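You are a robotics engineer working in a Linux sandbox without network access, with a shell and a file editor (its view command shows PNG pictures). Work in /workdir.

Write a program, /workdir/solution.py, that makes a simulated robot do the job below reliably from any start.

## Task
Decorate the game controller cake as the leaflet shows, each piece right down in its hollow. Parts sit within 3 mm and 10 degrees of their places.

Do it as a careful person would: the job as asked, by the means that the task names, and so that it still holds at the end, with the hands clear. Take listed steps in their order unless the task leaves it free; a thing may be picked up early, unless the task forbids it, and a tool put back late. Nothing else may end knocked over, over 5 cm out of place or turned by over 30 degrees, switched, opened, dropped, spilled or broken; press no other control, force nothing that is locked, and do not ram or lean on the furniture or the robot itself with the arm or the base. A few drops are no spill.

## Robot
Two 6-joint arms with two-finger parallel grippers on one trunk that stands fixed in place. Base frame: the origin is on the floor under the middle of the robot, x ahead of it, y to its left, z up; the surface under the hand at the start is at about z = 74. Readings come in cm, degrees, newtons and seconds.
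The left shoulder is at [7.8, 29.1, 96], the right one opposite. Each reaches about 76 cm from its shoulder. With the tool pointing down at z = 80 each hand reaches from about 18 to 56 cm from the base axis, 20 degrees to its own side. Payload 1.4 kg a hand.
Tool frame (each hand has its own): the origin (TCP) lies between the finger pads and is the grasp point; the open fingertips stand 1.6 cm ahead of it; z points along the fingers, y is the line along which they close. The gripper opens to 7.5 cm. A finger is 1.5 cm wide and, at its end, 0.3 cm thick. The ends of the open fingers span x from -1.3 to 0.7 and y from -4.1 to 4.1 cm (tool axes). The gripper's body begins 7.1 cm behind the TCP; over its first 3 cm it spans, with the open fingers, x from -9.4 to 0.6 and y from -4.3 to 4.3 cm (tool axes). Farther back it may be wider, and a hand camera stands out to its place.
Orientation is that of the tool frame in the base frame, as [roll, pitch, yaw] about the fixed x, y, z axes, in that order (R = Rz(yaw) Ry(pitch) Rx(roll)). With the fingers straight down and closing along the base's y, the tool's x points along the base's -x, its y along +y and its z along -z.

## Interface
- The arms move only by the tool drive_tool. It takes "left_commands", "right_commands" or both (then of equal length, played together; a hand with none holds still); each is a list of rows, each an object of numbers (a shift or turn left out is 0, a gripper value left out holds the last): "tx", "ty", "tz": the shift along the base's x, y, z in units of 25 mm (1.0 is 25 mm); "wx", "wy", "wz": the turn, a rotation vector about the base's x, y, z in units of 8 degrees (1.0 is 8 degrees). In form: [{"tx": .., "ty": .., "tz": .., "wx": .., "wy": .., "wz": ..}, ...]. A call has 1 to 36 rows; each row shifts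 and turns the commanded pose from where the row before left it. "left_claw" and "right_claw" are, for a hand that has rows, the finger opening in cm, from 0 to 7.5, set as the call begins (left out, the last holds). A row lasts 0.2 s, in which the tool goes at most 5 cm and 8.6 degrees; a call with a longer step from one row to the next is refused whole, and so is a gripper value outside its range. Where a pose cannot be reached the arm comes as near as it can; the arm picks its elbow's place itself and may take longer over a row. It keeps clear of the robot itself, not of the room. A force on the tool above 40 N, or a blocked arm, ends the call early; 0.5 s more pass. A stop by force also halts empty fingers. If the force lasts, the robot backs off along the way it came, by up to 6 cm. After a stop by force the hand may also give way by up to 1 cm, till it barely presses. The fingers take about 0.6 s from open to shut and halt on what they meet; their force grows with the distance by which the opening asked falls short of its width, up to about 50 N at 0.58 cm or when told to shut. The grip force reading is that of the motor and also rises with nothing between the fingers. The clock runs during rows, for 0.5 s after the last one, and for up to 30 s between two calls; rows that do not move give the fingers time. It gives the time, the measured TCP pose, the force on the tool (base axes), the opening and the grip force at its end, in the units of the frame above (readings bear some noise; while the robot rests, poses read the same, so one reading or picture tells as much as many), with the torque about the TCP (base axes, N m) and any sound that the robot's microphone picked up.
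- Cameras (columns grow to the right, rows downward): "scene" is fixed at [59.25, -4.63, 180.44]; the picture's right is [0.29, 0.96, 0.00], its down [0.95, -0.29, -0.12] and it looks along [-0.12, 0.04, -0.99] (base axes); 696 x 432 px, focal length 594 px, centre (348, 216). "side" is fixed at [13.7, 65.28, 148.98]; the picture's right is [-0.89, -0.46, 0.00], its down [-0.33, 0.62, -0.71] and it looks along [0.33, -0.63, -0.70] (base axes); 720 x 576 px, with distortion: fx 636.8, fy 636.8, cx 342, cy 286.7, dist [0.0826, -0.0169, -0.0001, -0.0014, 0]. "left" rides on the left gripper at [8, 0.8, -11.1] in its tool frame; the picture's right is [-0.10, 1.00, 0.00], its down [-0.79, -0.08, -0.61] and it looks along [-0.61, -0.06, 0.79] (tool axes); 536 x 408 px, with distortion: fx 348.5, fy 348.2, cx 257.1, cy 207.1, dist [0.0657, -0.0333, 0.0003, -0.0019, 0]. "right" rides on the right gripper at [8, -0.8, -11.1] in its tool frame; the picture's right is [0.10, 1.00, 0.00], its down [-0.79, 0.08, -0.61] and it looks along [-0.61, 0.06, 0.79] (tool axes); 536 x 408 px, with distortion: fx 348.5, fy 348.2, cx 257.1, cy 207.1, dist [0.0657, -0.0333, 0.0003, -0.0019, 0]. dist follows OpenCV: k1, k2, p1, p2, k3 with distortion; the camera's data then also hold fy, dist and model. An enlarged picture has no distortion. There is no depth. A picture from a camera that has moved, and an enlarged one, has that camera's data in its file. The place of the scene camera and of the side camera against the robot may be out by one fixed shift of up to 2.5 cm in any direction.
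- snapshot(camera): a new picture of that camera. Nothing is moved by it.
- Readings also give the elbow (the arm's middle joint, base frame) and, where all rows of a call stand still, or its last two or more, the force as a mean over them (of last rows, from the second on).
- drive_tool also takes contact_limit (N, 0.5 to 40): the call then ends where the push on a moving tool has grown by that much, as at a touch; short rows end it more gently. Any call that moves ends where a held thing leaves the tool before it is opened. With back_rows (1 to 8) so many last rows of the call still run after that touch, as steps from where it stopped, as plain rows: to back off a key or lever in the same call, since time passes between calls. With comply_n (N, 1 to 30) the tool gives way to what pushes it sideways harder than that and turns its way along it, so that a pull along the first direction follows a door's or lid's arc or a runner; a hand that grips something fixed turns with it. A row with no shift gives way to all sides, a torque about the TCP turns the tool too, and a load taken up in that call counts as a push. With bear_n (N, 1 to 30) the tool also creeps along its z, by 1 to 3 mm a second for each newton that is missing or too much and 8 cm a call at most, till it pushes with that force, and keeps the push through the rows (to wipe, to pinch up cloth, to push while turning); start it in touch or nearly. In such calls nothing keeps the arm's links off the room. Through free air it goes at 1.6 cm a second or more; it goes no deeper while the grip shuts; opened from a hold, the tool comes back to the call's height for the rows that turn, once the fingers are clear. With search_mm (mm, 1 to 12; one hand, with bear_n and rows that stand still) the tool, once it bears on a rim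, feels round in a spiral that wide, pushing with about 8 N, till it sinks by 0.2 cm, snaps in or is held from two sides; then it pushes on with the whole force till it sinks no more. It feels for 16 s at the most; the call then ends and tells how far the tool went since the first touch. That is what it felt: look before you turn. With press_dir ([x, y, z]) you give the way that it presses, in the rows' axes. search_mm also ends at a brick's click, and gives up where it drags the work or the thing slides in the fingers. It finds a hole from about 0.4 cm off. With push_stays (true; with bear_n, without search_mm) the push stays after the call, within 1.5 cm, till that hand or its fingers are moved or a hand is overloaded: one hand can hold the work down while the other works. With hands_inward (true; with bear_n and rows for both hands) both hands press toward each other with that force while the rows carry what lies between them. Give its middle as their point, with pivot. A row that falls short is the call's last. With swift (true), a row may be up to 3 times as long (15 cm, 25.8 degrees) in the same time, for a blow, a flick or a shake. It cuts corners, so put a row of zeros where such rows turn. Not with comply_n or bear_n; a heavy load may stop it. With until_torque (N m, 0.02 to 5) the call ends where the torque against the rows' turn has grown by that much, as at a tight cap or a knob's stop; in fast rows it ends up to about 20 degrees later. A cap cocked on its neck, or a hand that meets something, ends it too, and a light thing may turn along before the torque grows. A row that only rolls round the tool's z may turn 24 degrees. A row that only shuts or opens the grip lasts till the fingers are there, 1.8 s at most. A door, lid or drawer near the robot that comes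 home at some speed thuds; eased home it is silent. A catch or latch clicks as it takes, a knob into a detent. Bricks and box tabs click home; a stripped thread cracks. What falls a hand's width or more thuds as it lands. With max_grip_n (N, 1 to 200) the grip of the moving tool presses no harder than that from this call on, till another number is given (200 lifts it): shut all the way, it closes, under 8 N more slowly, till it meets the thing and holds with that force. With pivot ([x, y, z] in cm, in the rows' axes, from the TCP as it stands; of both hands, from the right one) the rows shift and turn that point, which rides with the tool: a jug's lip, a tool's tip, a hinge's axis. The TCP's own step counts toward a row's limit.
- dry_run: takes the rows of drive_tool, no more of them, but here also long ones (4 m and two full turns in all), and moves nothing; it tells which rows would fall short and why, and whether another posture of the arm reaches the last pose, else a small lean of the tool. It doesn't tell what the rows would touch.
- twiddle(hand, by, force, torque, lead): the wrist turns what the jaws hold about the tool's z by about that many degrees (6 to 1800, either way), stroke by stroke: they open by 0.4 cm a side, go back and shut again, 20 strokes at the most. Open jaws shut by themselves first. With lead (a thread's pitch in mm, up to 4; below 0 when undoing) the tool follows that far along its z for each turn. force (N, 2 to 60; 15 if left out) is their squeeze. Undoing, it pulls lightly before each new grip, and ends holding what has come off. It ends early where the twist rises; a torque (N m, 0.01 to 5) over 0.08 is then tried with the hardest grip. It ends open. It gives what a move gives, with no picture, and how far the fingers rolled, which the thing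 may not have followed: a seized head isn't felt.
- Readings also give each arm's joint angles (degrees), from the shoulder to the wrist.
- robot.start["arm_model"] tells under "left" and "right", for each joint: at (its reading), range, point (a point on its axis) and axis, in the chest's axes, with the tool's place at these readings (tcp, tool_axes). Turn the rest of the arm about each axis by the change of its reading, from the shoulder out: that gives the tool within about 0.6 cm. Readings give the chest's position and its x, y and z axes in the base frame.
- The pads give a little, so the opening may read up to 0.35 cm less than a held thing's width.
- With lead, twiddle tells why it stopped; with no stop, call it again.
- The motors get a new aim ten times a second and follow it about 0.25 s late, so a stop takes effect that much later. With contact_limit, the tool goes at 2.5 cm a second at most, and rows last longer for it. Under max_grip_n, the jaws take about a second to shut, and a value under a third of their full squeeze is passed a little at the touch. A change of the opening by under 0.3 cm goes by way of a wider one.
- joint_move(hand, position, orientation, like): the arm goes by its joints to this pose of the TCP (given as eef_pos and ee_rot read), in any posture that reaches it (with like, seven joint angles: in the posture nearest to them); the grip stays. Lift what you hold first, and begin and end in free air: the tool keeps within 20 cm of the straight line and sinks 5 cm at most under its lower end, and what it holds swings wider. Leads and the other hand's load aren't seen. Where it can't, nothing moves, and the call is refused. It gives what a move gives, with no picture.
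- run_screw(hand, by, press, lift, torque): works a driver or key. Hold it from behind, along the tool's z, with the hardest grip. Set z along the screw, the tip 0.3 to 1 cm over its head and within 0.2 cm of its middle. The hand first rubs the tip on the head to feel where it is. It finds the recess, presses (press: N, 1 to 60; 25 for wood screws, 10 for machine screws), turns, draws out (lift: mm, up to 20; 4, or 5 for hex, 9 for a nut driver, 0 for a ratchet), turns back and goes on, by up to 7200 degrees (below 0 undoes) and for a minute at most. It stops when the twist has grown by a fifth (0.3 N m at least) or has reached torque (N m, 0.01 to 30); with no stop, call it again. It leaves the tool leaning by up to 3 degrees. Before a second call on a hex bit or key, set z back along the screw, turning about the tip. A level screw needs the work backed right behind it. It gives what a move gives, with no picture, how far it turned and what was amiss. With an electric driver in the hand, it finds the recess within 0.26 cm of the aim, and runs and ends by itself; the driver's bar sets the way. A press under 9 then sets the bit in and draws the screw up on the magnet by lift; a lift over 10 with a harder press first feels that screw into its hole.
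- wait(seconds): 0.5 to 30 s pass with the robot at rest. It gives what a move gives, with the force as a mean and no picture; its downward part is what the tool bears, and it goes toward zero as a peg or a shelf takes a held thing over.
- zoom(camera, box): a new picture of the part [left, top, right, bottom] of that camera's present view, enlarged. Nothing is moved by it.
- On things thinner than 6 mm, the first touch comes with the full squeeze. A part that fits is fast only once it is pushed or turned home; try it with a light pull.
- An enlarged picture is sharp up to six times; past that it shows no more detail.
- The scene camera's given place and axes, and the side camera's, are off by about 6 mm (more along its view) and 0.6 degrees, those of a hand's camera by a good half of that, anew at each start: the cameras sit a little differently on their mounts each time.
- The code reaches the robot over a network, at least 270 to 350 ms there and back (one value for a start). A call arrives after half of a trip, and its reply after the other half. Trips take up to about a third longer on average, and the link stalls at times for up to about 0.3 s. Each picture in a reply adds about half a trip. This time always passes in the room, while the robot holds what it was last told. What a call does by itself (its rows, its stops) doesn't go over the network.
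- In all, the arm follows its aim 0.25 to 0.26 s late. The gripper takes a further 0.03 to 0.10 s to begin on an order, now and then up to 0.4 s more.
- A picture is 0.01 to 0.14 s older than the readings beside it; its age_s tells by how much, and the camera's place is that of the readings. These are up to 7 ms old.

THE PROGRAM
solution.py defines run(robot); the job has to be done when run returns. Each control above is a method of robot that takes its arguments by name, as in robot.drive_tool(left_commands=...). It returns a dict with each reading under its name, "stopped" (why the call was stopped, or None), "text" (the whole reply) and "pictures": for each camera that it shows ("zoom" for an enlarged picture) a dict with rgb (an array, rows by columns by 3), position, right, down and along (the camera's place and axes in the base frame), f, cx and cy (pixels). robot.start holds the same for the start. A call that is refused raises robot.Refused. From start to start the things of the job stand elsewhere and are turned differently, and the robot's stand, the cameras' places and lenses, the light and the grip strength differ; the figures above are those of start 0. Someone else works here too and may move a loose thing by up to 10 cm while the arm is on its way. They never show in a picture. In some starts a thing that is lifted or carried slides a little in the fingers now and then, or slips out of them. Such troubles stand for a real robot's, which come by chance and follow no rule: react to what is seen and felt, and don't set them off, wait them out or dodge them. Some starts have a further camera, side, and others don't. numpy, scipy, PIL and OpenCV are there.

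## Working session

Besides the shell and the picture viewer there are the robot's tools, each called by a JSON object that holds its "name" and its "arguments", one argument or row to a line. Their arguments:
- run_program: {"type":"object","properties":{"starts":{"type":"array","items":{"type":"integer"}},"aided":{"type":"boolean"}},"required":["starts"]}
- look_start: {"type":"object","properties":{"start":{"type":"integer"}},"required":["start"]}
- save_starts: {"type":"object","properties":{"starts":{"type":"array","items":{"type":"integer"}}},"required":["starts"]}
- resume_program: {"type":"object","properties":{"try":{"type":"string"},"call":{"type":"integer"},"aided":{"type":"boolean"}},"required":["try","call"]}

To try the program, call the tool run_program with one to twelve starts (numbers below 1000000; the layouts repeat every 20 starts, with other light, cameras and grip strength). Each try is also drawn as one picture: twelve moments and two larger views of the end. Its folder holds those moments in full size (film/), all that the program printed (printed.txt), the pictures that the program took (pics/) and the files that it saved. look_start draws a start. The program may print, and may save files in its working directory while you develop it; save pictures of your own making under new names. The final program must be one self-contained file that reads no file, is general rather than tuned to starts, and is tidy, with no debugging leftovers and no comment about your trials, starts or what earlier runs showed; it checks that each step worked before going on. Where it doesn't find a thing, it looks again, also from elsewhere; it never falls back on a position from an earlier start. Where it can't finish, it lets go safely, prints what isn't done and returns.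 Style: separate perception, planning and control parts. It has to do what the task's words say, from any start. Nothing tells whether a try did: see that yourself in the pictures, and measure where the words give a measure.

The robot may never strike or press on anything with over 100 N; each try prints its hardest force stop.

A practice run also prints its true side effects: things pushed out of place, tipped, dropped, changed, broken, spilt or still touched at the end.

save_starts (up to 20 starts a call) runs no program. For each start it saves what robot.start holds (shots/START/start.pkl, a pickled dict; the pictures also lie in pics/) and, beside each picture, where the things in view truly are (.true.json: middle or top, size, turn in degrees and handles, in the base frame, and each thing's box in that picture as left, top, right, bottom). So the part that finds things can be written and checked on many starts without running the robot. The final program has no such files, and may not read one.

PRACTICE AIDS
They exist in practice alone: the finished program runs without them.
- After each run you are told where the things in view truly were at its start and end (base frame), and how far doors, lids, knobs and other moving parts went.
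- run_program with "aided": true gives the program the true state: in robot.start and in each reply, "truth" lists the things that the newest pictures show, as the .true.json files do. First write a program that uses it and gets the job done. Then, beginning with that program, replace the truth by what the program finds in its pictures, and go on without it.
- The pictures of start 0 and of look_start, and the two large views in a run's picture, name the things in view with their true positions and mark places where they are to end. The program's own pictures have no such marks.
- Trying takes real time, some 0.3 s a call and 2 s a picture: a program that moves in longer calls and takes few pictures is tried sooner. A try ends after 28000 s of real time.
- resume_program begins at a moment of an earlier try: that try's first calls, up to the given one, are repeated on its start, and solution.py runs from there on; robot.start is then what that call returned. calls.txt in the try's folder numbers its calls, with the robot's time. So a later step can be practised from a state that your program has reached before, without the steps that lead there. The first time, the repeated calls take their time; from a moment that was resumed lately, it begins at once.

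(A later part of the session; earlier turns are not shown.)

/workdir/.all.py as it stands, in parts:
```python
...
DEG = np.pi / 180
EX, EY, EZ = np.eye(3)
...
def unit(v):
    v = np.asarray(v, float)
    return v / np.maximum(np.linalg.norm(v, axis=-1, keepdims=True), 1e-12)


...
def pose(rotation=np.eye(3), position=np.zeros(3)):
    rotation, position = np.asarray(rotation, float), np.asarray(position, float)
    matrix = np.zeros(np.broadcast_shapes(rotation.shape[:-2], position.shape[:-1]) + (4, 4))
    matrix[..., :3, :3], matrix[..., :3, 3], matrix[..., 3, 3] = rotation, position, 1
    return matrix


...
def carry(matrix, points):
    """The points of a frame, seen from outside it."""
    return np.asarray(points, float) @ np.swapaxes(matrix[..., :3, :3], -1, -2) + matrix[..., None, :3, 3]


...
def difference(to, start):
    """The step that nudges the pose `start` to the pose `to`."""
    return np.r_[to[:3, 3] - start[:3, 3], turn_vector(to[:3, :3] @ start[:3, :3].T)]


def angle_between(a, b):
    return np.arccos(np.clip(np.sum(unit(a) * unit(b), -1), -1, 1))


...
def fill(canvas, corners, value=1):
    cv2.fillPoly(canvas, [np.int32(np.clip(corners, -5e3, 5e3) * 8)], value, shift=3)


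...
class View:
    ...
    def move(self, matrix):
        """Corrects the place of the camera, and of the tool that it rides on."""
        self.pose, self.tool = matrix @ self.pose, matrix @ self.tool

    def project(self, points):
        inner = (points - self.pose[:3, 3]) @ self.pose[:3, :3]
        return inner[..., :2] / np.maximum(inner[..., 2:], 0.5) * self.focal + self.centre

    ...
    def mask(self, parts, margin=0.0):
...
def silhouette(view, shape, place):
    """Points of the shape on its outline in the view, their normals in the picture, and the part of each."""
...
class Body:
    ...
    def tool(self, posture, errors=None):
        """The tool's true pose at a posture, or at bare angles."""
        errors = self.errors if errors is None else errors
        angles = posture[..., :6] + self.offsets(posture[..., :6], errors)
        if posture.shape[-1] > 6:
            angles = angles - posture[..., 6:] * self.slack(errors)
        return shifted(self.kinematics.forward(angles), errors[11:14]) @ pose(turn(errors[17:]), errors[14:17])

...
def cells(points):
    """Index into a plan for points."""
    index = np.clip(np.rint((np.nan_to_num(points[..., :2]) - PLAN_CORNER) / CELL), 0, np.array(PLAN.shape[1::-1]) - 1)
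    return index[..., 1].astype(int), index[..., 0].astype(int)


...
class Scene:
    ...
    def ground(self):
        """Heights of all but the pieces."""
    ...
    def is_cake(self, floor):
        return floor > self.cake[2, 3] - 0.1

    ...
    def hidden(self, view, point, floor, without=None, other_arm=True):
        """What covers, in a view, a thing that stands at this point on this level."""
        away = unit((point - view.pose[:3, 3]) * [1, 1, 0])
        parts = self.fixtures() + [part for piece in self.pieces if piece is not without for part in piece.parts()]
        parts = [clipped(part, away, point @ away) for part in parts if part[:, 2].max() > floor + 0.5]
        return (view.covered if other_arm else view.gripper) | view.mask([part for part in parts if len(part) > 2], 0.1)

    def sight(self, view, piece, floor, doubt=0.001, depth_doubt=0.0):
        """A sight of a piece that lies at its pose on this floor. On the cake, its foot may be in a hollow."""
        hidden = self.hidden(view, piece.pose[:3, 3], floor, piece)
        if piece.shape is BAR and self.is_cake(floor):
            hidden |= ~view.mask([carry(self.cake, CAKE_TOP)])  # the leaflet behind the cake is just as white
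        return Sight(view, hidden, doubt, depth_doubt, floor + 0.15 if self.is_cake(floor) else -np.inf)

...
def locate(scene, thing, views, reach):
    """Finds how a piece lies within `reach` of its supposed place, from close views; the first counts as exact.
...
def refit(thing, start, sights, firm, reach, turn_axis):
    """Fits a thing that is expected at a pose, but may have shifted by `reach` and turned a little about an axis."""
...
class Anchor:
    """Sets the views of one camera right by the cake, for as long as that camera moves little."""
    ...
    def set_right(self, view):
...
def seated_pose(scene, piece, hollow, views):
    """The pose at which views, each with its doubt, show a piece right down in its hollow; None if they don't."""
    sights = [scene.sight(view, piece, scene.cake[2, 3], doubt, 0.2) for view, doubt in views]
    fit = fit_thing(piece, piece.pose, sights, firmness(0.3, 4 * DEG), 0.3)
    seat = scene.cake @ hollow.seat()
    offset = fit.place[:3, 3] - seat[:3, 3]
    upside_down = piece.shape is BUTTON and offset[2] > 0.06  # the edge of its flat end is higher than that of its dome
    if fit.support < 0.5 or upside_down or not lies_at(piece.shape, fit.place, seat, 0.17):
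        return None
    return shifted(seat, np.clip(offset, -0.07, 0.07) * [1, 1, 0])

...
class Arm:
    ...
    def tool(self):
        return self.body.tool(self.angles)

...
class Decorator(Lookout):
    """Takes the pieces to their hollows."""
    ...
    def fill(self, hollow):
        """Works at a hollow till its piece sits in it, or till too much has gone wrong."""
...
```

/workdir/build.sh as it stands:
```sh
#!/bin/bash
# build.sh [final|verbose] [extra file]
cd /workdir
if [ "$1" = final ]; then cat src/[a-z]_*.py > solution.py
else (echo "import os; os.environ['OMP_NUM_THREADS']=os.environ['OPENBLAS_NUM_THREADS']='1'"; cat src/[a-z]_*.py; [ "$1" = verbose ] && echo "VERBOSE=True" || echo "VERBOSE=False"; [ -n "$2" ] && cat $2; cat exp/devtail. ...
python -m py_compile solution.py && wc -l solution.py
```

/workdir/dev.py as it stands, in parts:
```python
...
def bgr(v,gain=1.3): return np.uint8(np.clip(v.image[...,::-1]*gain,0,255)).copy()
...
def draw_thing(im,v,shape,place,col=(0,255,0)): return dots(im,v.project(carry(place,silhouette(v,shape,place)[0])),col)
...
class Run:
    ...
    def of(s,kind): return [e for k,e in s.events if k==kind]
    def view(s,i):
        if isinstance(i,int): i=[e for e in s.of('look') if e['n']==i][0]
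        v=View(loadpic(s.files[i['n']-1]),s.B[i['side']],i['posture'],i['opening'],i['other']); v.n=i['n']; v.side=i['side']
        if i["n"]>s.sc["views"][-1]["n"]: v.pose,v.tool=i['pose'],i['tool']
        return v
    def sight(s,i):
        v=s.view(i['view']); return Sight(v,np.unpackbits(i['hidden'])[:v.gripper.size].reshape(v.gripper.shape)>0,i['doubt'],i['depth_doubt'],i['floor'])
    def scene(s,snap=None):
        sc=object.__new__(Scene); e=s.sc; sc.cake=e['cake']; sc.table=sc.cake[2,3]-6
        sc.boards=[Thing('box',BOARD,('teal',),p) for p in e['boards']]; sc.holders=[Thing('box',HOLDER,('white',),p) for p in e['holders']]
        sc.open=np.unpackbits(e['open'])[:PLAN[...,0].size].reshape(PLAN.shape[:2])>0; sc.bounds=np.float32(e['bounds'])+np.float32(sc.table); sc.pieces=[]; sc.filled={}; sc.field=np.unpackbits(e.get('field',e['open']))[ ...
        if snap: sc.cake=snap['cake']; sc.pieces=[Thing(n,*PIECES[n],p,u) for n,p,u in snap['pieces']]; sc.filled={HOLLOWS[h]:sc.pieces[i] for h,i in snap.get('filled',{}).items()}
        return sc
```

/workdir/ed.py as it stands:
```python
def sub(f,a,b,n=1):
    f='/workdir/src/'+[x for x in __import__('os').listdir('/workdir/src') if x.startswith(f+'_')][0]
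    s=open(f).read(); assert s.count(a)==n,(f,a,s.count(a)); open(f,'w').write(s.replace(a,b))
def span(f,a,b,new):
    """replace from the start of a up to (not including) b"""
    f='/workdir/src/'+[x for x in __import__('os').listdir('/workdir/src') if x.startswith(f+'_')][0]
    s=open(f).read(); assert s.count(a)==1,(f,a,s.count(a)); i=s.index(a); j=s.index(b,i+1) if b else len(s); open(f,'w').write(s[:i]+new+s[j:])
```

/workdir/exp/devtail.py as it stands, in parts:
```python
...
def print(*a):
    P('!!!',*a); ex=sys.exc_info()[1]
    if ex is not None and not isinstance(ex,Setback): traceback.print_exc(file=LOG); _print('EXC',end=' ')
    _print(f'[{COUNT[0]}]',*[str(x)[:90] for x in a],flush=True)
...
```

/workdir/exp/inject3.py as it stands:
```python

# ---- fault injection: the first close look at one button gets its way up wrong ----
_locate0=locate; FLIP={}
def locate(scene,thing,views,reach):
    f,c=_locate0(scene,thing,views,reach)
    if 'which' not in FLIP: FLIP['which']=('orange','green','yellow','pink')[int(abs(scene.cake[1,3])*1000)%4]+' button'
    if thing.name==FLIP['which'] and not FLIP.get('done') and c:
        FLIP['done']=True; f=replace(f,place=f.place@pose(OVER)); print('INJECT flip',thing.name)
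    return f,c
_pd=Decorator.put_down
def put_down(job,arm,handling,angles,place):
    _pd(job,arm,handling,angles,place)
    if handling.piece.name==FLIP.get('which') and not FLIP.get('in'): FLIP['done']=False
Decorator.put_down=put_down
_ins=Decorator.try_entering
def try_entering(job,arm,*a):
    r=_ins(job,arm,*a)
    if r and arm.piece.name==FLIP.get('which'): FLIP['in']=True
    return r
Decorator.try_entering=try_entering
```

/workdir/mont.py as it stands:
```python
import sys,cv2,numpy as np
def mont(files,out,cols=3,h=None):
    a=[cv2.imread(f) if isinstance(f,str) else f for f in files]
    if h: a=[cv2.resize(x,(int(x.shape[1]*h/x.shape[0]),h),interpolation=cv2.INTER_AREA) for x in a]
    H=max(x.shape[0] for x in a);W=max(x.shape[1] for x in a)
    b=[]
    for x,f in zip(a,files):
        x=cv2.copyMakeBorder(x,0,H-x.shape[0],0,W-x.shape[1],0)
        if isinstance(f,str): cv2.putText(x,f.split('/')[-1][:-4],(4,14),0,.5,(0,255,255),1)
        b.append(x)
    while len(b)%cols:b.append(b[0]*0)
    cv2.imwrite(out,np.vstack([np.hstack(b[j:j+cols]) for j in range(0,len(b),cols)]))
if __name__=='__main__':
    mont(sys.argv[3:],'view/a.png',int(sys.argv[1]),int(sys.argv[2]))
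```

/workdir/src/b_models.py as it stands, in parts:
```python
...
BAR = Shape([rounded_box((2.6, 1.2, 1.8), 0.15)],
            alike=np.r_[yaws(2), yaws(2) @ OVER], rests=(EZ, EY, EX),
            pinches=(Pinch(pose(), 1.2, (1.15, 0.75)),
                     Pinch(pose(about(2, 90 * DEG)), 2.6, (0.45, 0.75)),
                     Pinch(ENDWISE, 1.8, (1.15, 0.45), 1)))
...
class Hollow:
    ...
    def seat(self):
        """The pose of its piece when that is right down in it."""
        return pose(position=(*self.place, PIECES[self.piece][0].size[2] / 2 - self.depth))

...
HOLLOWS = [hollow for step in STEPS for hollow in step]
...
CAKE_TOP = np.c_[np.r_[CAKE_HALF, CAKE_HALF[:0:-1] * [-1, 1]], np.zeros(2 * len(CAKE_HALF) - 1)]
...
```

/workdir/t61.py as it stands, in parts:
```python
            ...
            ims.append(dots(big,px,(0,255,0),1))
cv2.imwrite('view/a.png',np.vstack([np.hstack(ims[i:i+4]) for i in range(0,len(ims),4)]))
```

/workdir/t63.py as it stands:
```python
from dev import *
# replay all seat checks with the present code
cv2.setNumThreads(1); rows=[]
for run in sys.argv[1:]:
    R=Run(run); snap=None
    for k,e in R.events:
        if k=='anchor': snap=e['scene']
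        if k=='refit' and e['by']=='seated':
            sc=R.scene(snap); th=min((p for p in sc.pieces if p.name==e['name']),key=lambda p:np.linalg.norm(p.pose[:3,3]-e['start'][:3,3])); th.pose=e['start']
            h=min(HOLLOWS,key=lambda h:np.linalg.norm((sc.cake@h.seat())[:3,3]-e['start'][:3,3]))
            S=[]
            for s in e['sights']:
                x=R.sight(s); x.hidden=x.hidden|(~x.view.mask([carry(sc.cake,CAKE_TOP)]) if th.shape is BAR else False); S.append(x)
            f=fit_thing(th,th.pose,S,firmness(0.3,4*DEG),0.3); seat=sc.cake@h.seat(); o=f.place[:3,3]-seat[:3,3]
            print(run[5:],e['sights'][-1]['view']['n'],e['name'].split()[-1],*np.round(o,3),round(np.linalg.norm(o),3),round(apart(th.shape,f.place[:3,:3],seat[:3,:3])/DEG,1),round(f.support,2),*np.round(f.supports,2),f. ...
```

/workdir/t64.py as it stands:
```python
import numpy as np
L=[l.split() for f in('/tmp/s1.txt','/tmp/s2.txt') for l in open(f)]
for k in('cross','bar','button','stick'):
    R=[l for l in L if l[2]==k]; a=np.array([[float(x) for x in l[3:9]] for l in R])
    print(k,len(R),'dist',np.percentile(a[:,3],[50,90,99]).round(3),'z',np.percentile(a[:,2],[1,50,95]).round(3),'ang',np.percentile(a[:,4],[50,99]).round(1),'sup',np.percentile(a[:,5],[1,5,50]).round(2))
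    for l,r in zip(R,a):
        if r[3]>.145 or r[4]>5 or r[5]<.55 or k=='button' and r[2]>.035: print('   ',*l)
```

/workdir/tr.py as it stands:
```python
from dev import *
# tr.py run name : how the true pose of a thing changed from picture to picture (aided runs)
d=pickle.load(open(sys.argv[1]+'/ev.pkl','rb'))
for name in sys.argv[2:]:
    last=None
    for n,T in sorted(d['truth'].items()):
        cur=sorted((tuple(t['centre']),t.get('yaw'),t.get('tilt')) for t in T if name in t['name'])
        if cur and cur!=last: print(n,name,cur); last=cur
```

```bash
cd /workdir && cat > e_tmp.py <<'EOF'
from ed import *
sub('e','''            hidden |= ~view.mask([carry(self.cake, CAKE_TOP)])  # the leaflet behind the cake is just as white
''','''            icing = np.zeros(hidden.shape, np.uint8)
            fill(icing, view.project(carry(self.cake, CAKE_TOP)))
            hidden |= icing == 0  # the leaflet behind the cake is as white as a bar
''')
sub('e','offset[2] > 0.06','offset[2] > 0.07')
sub('e','seat, 0.17)','seat, 0.19)')
EOF
python e_tmp.py
python - <<'EOF'
s=open('/workdir/t63.py').read()
s=s.replace("x.hidden=x.hidden|(~x.view.mask([carry(sc.cake,CAKE_TOP)]) if th.shape is BAR else False)","x.hidden=x.hidden|sc.sight(x.view,th,sc.cake[2,3]).hidden").replace("e['by']=='seated'","e['by']=='seated' and e['name']=='bar'")
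open('/workdir/t63.py','w').write(s)
s=open('/workdir/t64.py').read().replace("('cross','bar','button','stick')","('bar',)").replace('.145','.12'); open('/workdir/t64.py','w').write(s)
EOF
(python t63.py runs/025* runs/027* runs/030* > /tmp/s1.txt &  python t63.py runs/028* runs/029* runs/026_start6[0178] runs/026_start70 > /tmp/s2.txt; wait); python t64.py
cat > t65.py <<'EOF'
from dev import *
# replay locates of pieces on the cake with anchored views
R=Run(sys.argv[1]); cv2.setNumThreads(1)
for e in R.of('locate'):
    sc=R.scene(e['scene'])
    if e['index'] is None or not sc.is_cake(sc.ground()[cells(e['near'])]): continue
    th=sc.pieces[e['index']]; th.pose=pose(th.pose[:3,:3],e['near']); V=[R.view(v) for v in e['views']]
    el=[np.arcsin(-unit(e['near']-v.pose[:3,3])[2])/DEG for v in V]
    V=[v for v,a in zip(V,el) if a>30]
    if len(V)<2: continue
    A=[Anchor(sc) for v in V]; V=[a.set_right(v) for a,v in zip(A,V)]
    f,c=locate(sc,th,V,e['reach'])
    print(e['views'][-1]['n'],th.name,'was',e['place'][:3,3],'now',f.place[:3,3],'tilt %.0f'%(angle_between(f.place[:3,2],EZ)/DEG),np.round(f.supports,2),c,[(a.doubt,difference(a.move@sc.cake,sc.cake)[:3].round(2).tolist()) for a in A],flush=True)
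EOF
python t65.py runs/030_start10
```

```text
bar 136 dist [0.072 0.118 0.228] z [-0.014  0.014  0.04 ] ang [0.6 2.5] sup [0.68 0.84 0.89]
    025_start77 64 bar -0.081 0.088 0.013 0.121 0.3 0.93 0.93 0.82 108
    025_start77 161 bar -0.099 0.093 0.025 0.138 0.1 0.86 0.81 0.77 51
    025_start79 153 bar -0.066 0.102 0.035 0.126 0.2 0.85 0.8 0.77 51
    030_start10 75 bar -0.251 0.006 0.091 0.267 2.1 0.66 0.9 0.29 122
    030_start10 162 bar -0.294 0.032 0.065 0.302 0.7 0.79 0.71 0.74 50
    028_start65 146 bar -0.097 0.088 0.025 0.133 0.3 0.87 0.83 0.76 51
    029_start80 160 bar 0.093 0.088 0.005 0.128 0.2 0.87 0.82 0.78 49
    029_start82 175 bar -0.078 0.099 0.014 0.127 0.1 0.87 0.83 0.76 49
    029_start88 163 bar -0.113 0.088 0.04 0.149 0.3 0.87 0.82 0.77 49
    029_start88 163 bar -0.131 0.061 0.059 0.155 0.2 0.84 0.79 0.75 51
    029_start90 152 bar -0.089 0.093 0.007 0.129 0.2 0.86 0.82 0.75 49
    026_start68 228 bar 0.043 0.027 0.108 0.119 3.4 0.3 0.34 0.16 59
    026_start70 158 bar -0.089 0.087 0.003 0.124 0.3 0.87 0.82 0.77 49
165 bar was [54.15  2.22 80.48] now [53.93  2.31 80.27] tilt 22 [0.92 0.94] True [(0.01, [-0.22, 0.21, -0.09]), (0.01, [-0.18, 0.11, -0.0])]
170 bar was [54.06  2.22 80.67] now [54.21  2.24 80.25] tilt 21 [0.91 0.94] True [(0.35, [0.0, 0.0, 0.0]), (0.01, [-0.13, 0.08, -0.04])]
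171 bar was [54.13  2.17 80.39] now [54.17  2.21 80.32] tilt 21 [0.91 0.94 0.94] True [(0.35, [0.0, 0.0, 0.0]), (0.01, [-0.14, 0.09, -0.04]), (0.35, [0.0, 0.0, 0.0])]
175 bar was [54.07  2.34 80.69] now [53.93  2.32 80.28] tilt 22 [0.91 0.72] True [(0.01, [-0.16, 0.16, -0.01]), (0.01, [-0.03, 0.16, -0.41])]
179 bar was [54.24  2.15 80.87] now [53.92  2.3  80.26] tilt 21 [0.92 0.94] True [(0.01, [-0.07, 0.25, -0.01]), (0.01, [-0.31, 0.05, -0.03])]
180 bar was [54.    2.13 80.37] now [53.9   2.28 80.23] tilt 21 [0.92 0.94 0.95] True [(0.01, [-0.08, 0.24, -0.02]), (0.01, [-0.31, 0.05, -0.03]), (0.01, [0.07, 0.01, -0.01])]
184 bar was [54.04  2.3  80.51] now [54.16  2.22 80.34] tilt 21 [0.89 0.94] True [(0.35, [0.0, 0.0, 0.0]), (0.01, [-0.01, 0.1, 0.08])]
185 bar was [54.5   3.09 81.53] now [54.11  2.56 80.38] tilt 95 [0.73 0.54 0.51] True [(0.01, [0.12, -0.0, 0.1]), (0.01, [-0.01, 0.11, 0.09]), (0.35, [0.0, 0.0, 0.0])]
199 bar was [53.96  2.28 80.8 ] now [53.92  2.29 80.25] tilt 22 [0.91 0.94] True [(0.01, [-0.12, 0.05, 0.03]), (0.35, [0.0, 0.0, 0.0])]
200 bar was [54.03  2.37 80.39] now [53.91  2.29 80.24] tilt 21 [0.91 0.94 0.92] True [(0.01, [-0.12, 0.05, 0.03]), (0.01, [-0.15, 0.0, 0.01]), (0.01, [0.05, 0.03, 0.01])]
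204 bar was [54.05  2.37 80.54] now [53.94  2.29 80.24] tilt 22 [0.91 0.94] True [(0.01, [-0.15, 0.09, 0.15]), (0.01, [-0.2, 0.02, -0.01])]
205 bar was [53.97  3.49 81.68] now [53.91  2.42 80.95] tilt 15 [0.5  0.37 0.2 ] False [(0.01, [-0.15, 0.09, 0.14]), (0.35, [0.0, 0.0, 0.0]), (0.35, [0.0, 0.0, 0.0])]
220 bar was [54.23  2.64 81.17] now [53.93  2.3  80.25] tilt 22 [0.91 0.88] True [(0.01, [-0.35, 0.18, -0.17]), (0.01, [-0.07, 0.11, 0.12])]
221 bar was [54.21  2.65 81.18] now [53.92  2.26 80.19] tilt 22 [0.9  0.88 0.93] True [(0.01, [-0.35, 0.18, -0.16]), (0.35, [0.0, 0.0, 0.0]), (0.01, [-0.2, 0.1, 0.07])]
244 bar was [53.97  2.36 80.73] now [53.92  2.29 80.24] tilt 22 [0.92 0.94] True [(0.01, [-0.09, 0.16, 0.03]), (0.35, [0.0, 0.0, 0.0])]
248 bar was [54.06  2.34 80.74] now [53.94  2.38 80.37] tilt 21 [0.92 0.94] True [(0.01, [-0.08, 0.22, -0.02]), (0.35, [0.0, 0.0, 0.0])]
252 bar was [54.1   2.24 80.66] now [53.92  2.3  80.25] tilt 22 [0.91 0.94] True [(0.01, [-0.21, 0.14, -0.05]), (0.01, [-0.17, 0.05, -0.03])]
253 bar was [54.05  2.75 81.29] now [53.93  2.3  80.25] tilt 21 [0.91 0.94 0.93] True [(0.01, [-0.18, 0.17, -0.03]), (0.01, [-0.18, 0.05, -0.02]), (0.01, [0.0, -0.06, 0.14])]
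268 bar was [54.09  2.36 80.64] now [53.93  2.38 80.36] tilt 22 [0.91 0.93] True [(0.01, [-0.18, 0.13, -0.04]), (0.01, [0.01, 0.16, 0.01])]
272 bar was [54.16  2.21 80.35] now [54.05  2.47 80.71] tilt 22 [0.62 0.71] False [(0.01, [0.07, 0.31, 0.15]), (0.01, [-0.1, 0.04, 0.06])]
276 bar was [54.07  2.24 80.59] now [53.93  2.3  80.25] tilt 22 [0.92 0.94] True [(0.01, [-0.17, 0.22, 0.03]), (0.01, [-0.23, 0.02, -0.02])]
```

```bash
cd /workdir && cat > t66.py <<'EOF'
from dev import *
R=Run('runs/030_start10'); cv2.setNumThreads(1)
e=[e for e in R.of('locate') if e['views'][-1]['n']==200][0]; sc=R.scene(e['scene']); th=sc.pieces[e['index']]; th.pose=pose(th.pose[:3,:3],e['near'])
V=[Anchor(sc).set_right(R.view(e['views'][i])) for i in (0,2,3)]; good=locate(sc,th,V,1)[0].place; ims=[]
for e in R.of('refit'):
    n=e['sights'][0]['view']['n']
    if e['by']=='aim_at' and n>162:
        th.pose=good; v=R.view(e['sights'][0]['view']); S=sc.sight(v,th,sc.cake[2,3])
        f=refit(th,good,[S],e['firm'],1.0,EZ); d=difference(f.place,good)
        print(n,d[:3],d[3:]/DEG,'%.2f'%f.support,f.seen,len(silhouette(v,BAR,good)[0]))
        im=bgr(v,1.6); im[S.hidden]=im[S.hidden]*.7+np.array([0,0,40]); draw_thing(im,v,BAR,good,(255,0,0)); draw_thing(im,v,BAR,f.place); cv2.putText(im,str(n),(5,20),0,.7,(0,0,255),2); ims.append(im)
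mont(ims,'view/a.png',4,330)
EOF
python t66.py
```

```text
166 [ 0.03 -0.1   0.01] [-0.18 -0.02 -0.59] 0.63 13 160
167 [-0.11  0.07 -0.  ] [-0.09 -0.02 -0.55] 0.56 19 160
172 [-0.07 -0.12 -0.03] [ 0.05 -0.01 -0.31] 0.57 19 160
176 [-0.09  0.26 -0.1 ] [ 0.19  0.26 -0.63] 0.93 74 141
181 [-0.06  0.   -0.02] [0.17 0.01 0.08] 0.71 16 160
201 [-0.06 -0.02 -0.02] [-0.04 -0.03 -0.36] 0.70 18 160
245 [-0.08  0.22 -0.07] [ 0.18  0.25 -0.72] 0.93 73 137
249 [-0.11  0.02 -0.03] [ 0.03 -0.01 -0.47] 0.58 23 160
269 [-0.02 -0.03 -0.01] [ 0.25  0.03 -0.04] 0.76 18 160
273 [-0.12 -0.08 -0.04] [ 0.03 -0.03 -0.3 ] 0.63 19 160
277 [-0.21  0.08 -0.08] [ 0.15  0.36 -0.77] 0.93 77 148
278 [-0.06  0.24 -0.09] [ 0.03  0.31 -0.58] 0.93 72 138
```

View /workdir/view/a.png

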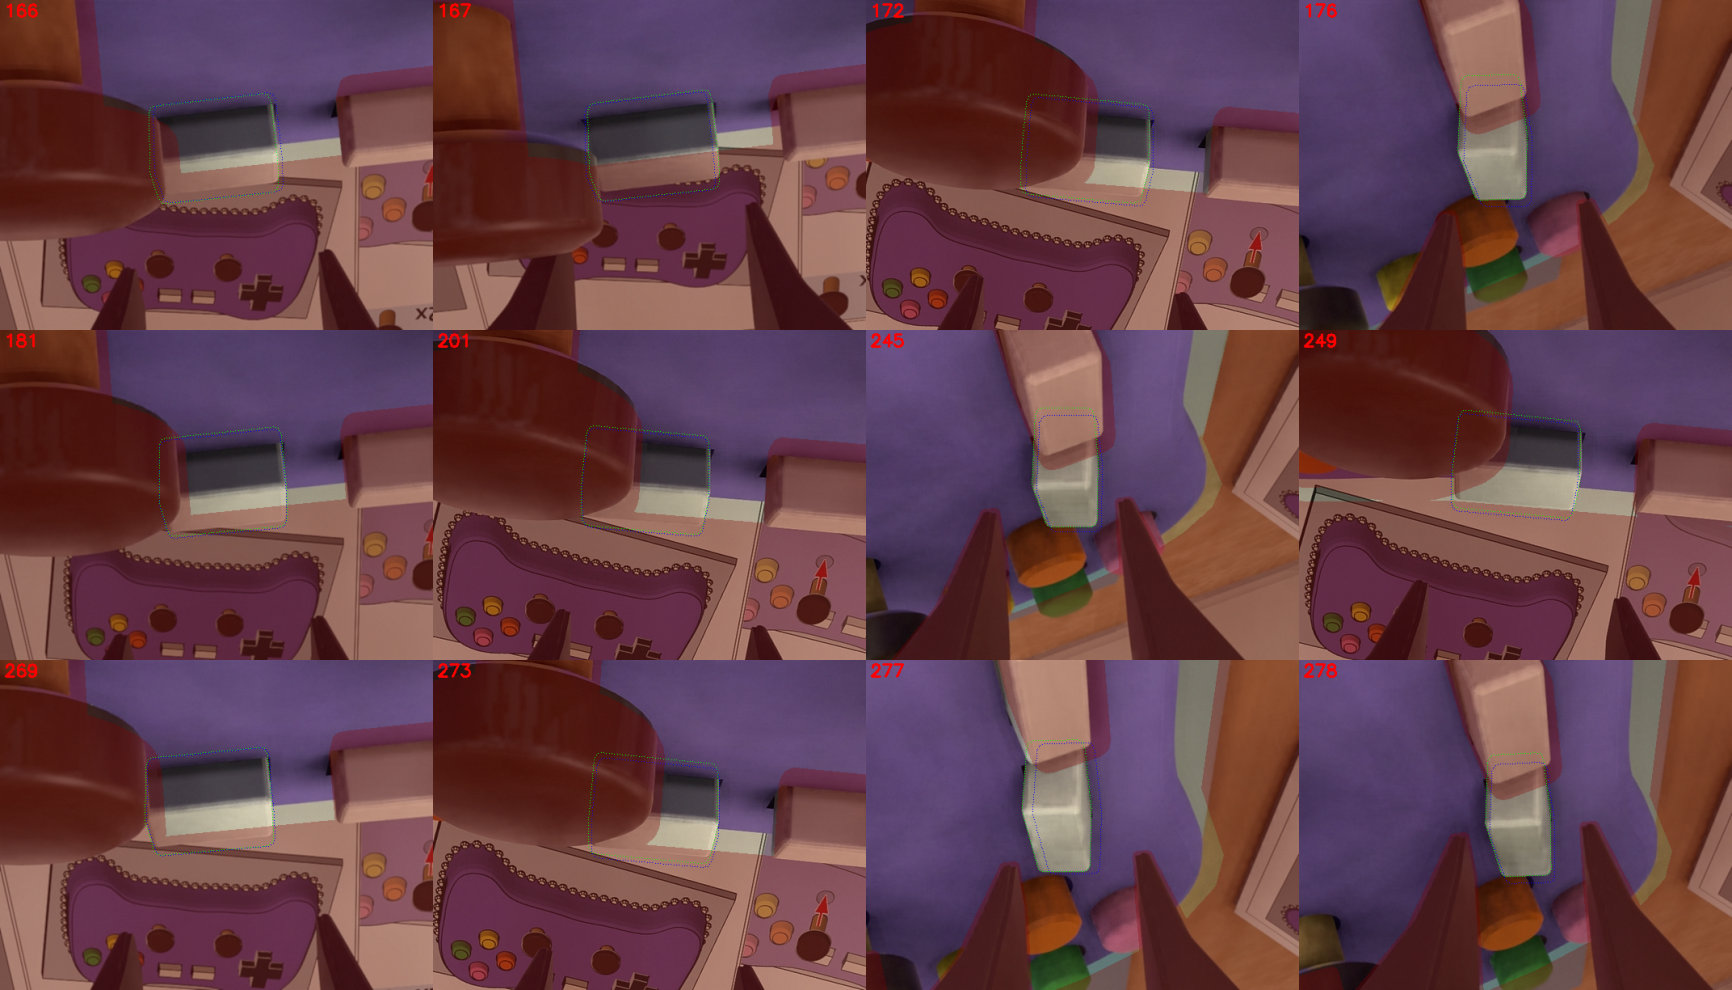

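```bash
cd /workdir && cat > exp/inject4.py <<'EOF'

# ---- fault injection: some pieces are let go on the rim at their first try ----
_te=Decorator.try_entering; WEDGED=set()
def try_entering(job,arm,hollow,seat,anchors,planned,offset):
    k=HOLLOWS.index(hollow); seed=int(abs(job.scene.cake[1,3])*1000)
    if k not in WEDGED and k in (0,1,2,3+seed%4) and arm.piece.name!=FLIP.get('which'):
        WEDGED.add(k); way=unit((job.scene.cake@hollow.seat())[:3,3]*[1,1,0]-arm.tool[:3,3]*[1,1,0]-arm.tool[:3,0]*[3,3,0])*(1 if (seed+k)%3 else -1)
        off=way*(0.22+0.06*((seed//7+k)%3)); print('INJECT rim',arm.piece.name,off)
        dip=arm.dip; arm.dip=lambda d:dip(d) if d>0 else None
        try: _te(job,arm,hollow,seat,anchors,planned,off)
        finally: del arm.dip
        return True
    return _te(job,arm,hollow,seat,anchors,planned,offset)
Decorator.try_entering=try_entering
EOF
cat exp/inject3.py exp/inject4.py > exp/inject34.py; ./build.sh dev exp/inject34.py; awk 'length>120' src/*.py
```

```text
2545 solution.py
```

{"name": "run_program", "arguments": {
  "starts": [20,10,3,15],
  "aided": true
}}

```text
start 20: the program ran to its end; ended at 1987 s after 969 calls; force stops 0; side effects: none; picture: runs/031_start20/film.png
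truly, at the start (base frame, cm): controller cake middle [52.2, 2.0, 77.0], turned -88.0 degrees; pink sugar button middle [48.4, -15.7, 75.0], turned -161.0 degrees; green sugar button middle [63.9, -20.9, 75.0], turned -156.0 degrees; yellow sugar button middle [58.1, -36.9, 75.0], turned 139.0 degrees; orange sugar button middle [37.9, -26.6, 75.0], turned 19.0 degrees; sugar cross middle [44.3, 38.8, 75.9], turned -108.0 degrees; sugar bar middle [38.4, 26.1, 74.9], turned 84.0 degrees; chocolate thumb stick middle [50.8, 26.9, 77.4], turned -21.0 degrees; sugar bar middle [36.5, 30.6, 74.9], turned -129.0 degrees; chocolate thumb stick middle [36.3, 15.3, 76.4], turned 73.0 degrees; red sugar button middle [46.5, -30.5, 75.9], turned 90.0 degrees; button board middle [51.5, -26.5, 74.5], turned -90.0 degrees; stick board middle [52.4, 30.8, 75.4], turned -90.0 degrees
truly, at the end (base frame, cm): controller cake middle [52.2, 2.0, 77.0], turned -88.0 degrees; pink sugar button middle [57.3, -6.7, 80.3], turned 150.0 degrees; green sugar button middle [54.9, -9.2, 80.3], turned -145.0 degrees; yellow sugar button middle [52.5, -6.8, 80.4], turned -159.0 degrees; orange sugar button middle [54.8, -4.2, 80.3], turned 45.0 degrees; sugar cross middle [54.3, 10.9, 80.3], turned -88.0 degrees; sugar bar middle [55.9, 0.2, 80.3], turned -88.0 degrees; chocolate thumb stick middle [49.6, 5.9, 80.4], turned -42.0 degrees; sugar bar middle [55.8, 4.1, 80.3], turned -86.0 degrees; chocolate thumb stick middle [49.9, -2.0, 80.4], turned 53.0 degrees; red sugar button middle [46.5, -30.5, 75.9], turned 90.0 degrees; button board middle [51.5, -26.5, 74.5], turned -90.0 degrees; stick board middle [52.4, 30.8, 75.4], turned -90.0 degrees
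[36] INJECT flip pink button
[58] INJECT rim cross [0.34 0.05 0.  ]
[69] INJECT rim bar [-0.28 -0.04 -0.  ]
[79] bar: the bar doesn't seem to sit right
[107] INJECT rim bar [0.22 0.03 0.  ]
[113] bar: the bar doesn't seem to sit right
[143] pink button: the pink button doesn't seem to sit right
[171] pink button: the pink button won't go into its hollow
[185] pink button: the pink button won't go into its hollow
[222] INJECT rim yellow button [0.34 0.05 0.  ]
[230] yellow button: the yellow button doesn't seem to sit right
[266] All pieces are in place.

start 10: the program ran to its end; ended at 1643 s after 797 calls; force stops 0; side effects: none; picture: runs/031_start10/film.png
truly, at the start (base frame, cm): controller cake middle [51.7, 2.3, 77.0], turned -85.0 degrees; pink sugar button middle [37.3, -18.3, 75.0], turned -141.0 degrees; green sugar button middle [36.1, -23.1, 75.0], turned 118.0 degrees; yellow sugar button middle [63.6, -32.3, 75.0], turned 5.0 degrees; orange sugar button middle [36.4, -3.5, 75.0], turned -151.0 degrees; sugar cross middle [43.9, 32.9, 75.9], turned 80.0 degrees; sugar bar middle [54.2, 35.2, 75.9], turned 95.0 degrees; chocolate thumb stick middle [61.8, 37.8, 76.4], turned -74.0 degrees; sugar bar middle [37.0, 22.4, 74.9], turned -137.0 degrees; chocolate thumb stick middle [63.0, 26.1, 76.4], turned -34.0 degrees; red sugar button middle [46.5, -30.5, 75.9], turned 90.0 degrees; button board middle [51.5, -26.5, 74.5], turned -90.0 degrees; stick board middle [51.5, 29.5, 75.4], turned -90.0 degrees
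truly, at the end (base frame, cm): controller cake middle [48.9, 3.4, 77.0], turned -85.0 degrees; pink sugar button middle [54.6, -4.9, 80.3], turned -136.0 degrees; green sugar button middle [52.3, -7.5, 80.3], turned 131.0 degrees; yellow sugar button middle [49.7, -5.3, 80.4], turned 21.0 degrees; orange sugar button middle [51.9, -2.7, 80.3], turned -176.0 degrees; sugar cross middle [50.4, 12.4, 80.3], turned 5.0 degrees; sugar bar middle [52.3, 5.8, 80.3], turned -88.0 degrees; chocolate thumb stick middle [46.2, 7.2, 80.4], turned -126.0 degrees; sugar bar middle [52.7, 1.7, 80.3], turned 95.0 degrees; chocolate thumb stick middle [46.9, -0.8, 80.4], turned -68.0 degrees; red sugar button middle [46.5, -30.5, 75.9], turned 90.0 degrees; stick board middle [51.5, 29.5, 75.4], turned -90.0 degrees; button board middle [51.5, -26.5, 74.5], turned -90.0 degrees
[38] INJECT flip pink button
[58] INJECT rim cross [0.33 0.09 0.  ]
[66] cross: the cross doesn't seem to sit right
[82] INJECT rim bar [-0.05  0.27 -0.  ]
[93] INJECT rim bar [0.22 0.05 0.  ]
[99] bar: the bar doesn't seem to sit right
[126] INJECT flip pink button
[137] pink button: the pink button doesn't seem to sit right
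[146] pink button: the right arm was stopped: stopped in row 33 (right hand): the arm was blocke
[148] pink button: the right arm was stopped: stopped in row 29 (right hand): the arm was blocke
[176] INJECT rim orange button [0.3  0.15 0.  ]
[182] orange button: the orange button doesn't seem to sit right
[228] All pieces are in place.

start 3: the program ran to its end; ended at 1776 s after 851 calls; force stops 0; side effects: none; picture: runs/031_start3/film.png
truly, at the start (base frame, cm): controller cake middle [46.6, 4.4, 77.0], turned -178.0 degrees; pink sugar button middle [52.2, -11.6, 75.9], turned 118.0 degrees; green sugar button middle [38.0, -10.5, 75.0], turned -31.0 degrees; yellow sugar button middle [55.4, -26.8, 75.0], turned 63.0 degrees; orange sugar button middle [60.1, -26.4, 75.0], turned -31.0 degrees; sugar cross middle [53.4, 53.0, 74.9], turned -43.0 degrees; sugar bar middle [44.7, 49.4, 74.9], turned -8.0 degrees; chocolate thumb stick middle [36.1, 30.5, 76.4], turned 93.0 degrees; sugar bar middle [36.4, 19.6, 74.9], turned 62.0 degrees; chocolate thumb stick middle [62.3, 21.7, 76.4], turned 30.0 degrees; red sugar button middle [46.5, -20.5, 75.9], turned 90.0 degrees; button board middle [51.5, -16.5, 74.5], turned -90.0 degrees; stick board middle [51.5, 34.6, 75.4], turned -88.0 degrees
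truly, at the end (base frame, cm): controller cake middle [46.6, 4.4, 77.0], turned -178.0 degrees; pink sugar button middle [37.9, -0.8, 80.3], turned 16.0 degrees; green sugar button middle [35.4, 1.5, 80.3], turned -130.0 degrees; yellow sugar button middle [37.7, 4.2, 80.4], turned -78.0 degrees; orange sugar button middle [40.3, 1.7, 80.3], turned -57.0 degrees; sugar cross middle [55.4, 2.4, 80.3], turned -87.0 degrees; sugar bar middle [44.8, 0.7, 80.3], turned 2.0 degrees; chocolate thumb stick middle [42.5, 6.7, 80.4], turned 63.0 degrees; sugar bar middle [48.7, 1.0, 80.3], turned 2.0 degrees; chocolate thumb stick middle [50.5, 6.9, 80.4], turned 13.0 degrees; red sugar button middle [46.5, -20.5, 75.9], turned 90.0 degrees; stick board middle [51.5, 34.6, 75.4], turned -88.0 degrees; button board middle [51.5, -16.5, 74.5], turned -90.0 degrees
[36] INJECT flip green button
[57] cross: the cross is no longer where it was
[74] INJECT rim cross [0.34 0.06 0.  ]
[82] cross: the cross doesn't seem to sit right
[96] INJECT rim bar [0.22 0.01 0.  ]
[107] INJECT rim bar [-0.28 -0.01 -0.  ]
[125] INJECT rim pink button [0.17 0.14 0.  ]
[131] pink button: the pink button doesn't seem to sit right
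[159] INJECT flip green button
[165] INJECT flip green button
[178] green button: the green button doesn't seem to sit right
[240] All pieces are in place.

start 15: the program ran to its end; ended at 1825 s after 836 calls; force stops 0; side effects: none; picture: runs/031_start15/film.png
truly, at the start (base frame, cm): controller cake middle [52.2, 0.2, 77.0], turned -88.0 degrees; pink sugar button middle [51.0, -32.2, 75.9], turned 156.0 degrees; green sugar button middle [48.9, -26.3, 75.9], turned 137.0 degrees; yellow sugar button middle [37.2, 6.2, 75.0], turned 179.0 degrees; orange sugar button middle [52.5, -21.4, 75.9], turned 164.0 degrees; sugar cross middle [43.7, 39.4, 74.9], turned 75.0 degrees; sugar bar middle [35.4, 21.1, 74.9], turned -15.0 degrees; chocolate thumb stick middle [36.7, 31.8, 76.4], turned -130.0 degrees; sugar bar middle [55.4, 37.6, 75.3], turned 71.0 degrees; chocolate thumb stick middle [64.0, 29.5, 75.2], turned 44.0 degrees; red sugar button middle [47.4, -30.6, 75.9], turned 87.0 degrees; button board middle [52.6, -26.8, 74.5], turned -93.0 degrees; stick board middle [52.1, 27.9, 75.4], turned -92.0 degrees; folded blue t-shirt middle [49.2, 77.1, 77.1], turned -89.0 degrees; folded navy t-shirt middle [49.5, 77.5, 75.0], turned -91.0 degrees
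truly, at the end (base frame, cm): controller cake middle [52.2, 0.2, 77.0], turned -88.0 degrees; pink sugar button middle [57.3, -8.5, 80.3], turned -172.0 degrees; green sugar button middle [54.9, -11.0, 80.3], turned -141.0 degrees; yellow sugar button middle [52.4, -8.6, 80.4], turned -43.0 degrees; orange sugar button middle [54.7, -6.1, 80.3], turned 172.0 degrees; sugar cross middle [54.3, 9.1, 80.3], turned 2.0 degrees; sugar bar middle [55.8, -1.7, 80.3], turned 90.0 degrees; chocolate thumb stick middle [49.6, 4.2, 80.4], turned -153.0 degrees; sugar bar middle [55.7, 2.3, 80.3], turned -86.0 degrees; chocolate thumb stick middle [49.9, -3.9, 80.4], turned -3.0 degrees; red sugar button middle [47.4, -30.6, 75.9], turned 87.0 degrees; stick board middle [52.0, 27.9, 75.4], turned -92.0 degrees; button board middle [52.6, -26.8, 74.5], turned -93.0 degrees
[36] INJECT flip yellow button
[58] INJECT rim cross [-0.22 -0.02 -0.  ]
[71] INJECT rim bar [0.34 0.03 0.  ]
[77] bar: the bar doesn't seem to sit right
[101] INJECT rim bar [-0.01 -0.28  0.  ]
[109] bar: the bar doesn't seem to sit right
[134] INJECT rim green button [0.31 0.13 0.  ]
[142] green button: the green button doesn't seem to sit right
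[170] INJECT flip yellow button
[176] INJECT flip yellow button
[185] yellow button: the yellow button doesn't seem to sit right
[199] yellow button: the cake's hollows don't show where they were
[235] All pieces are in place.
```

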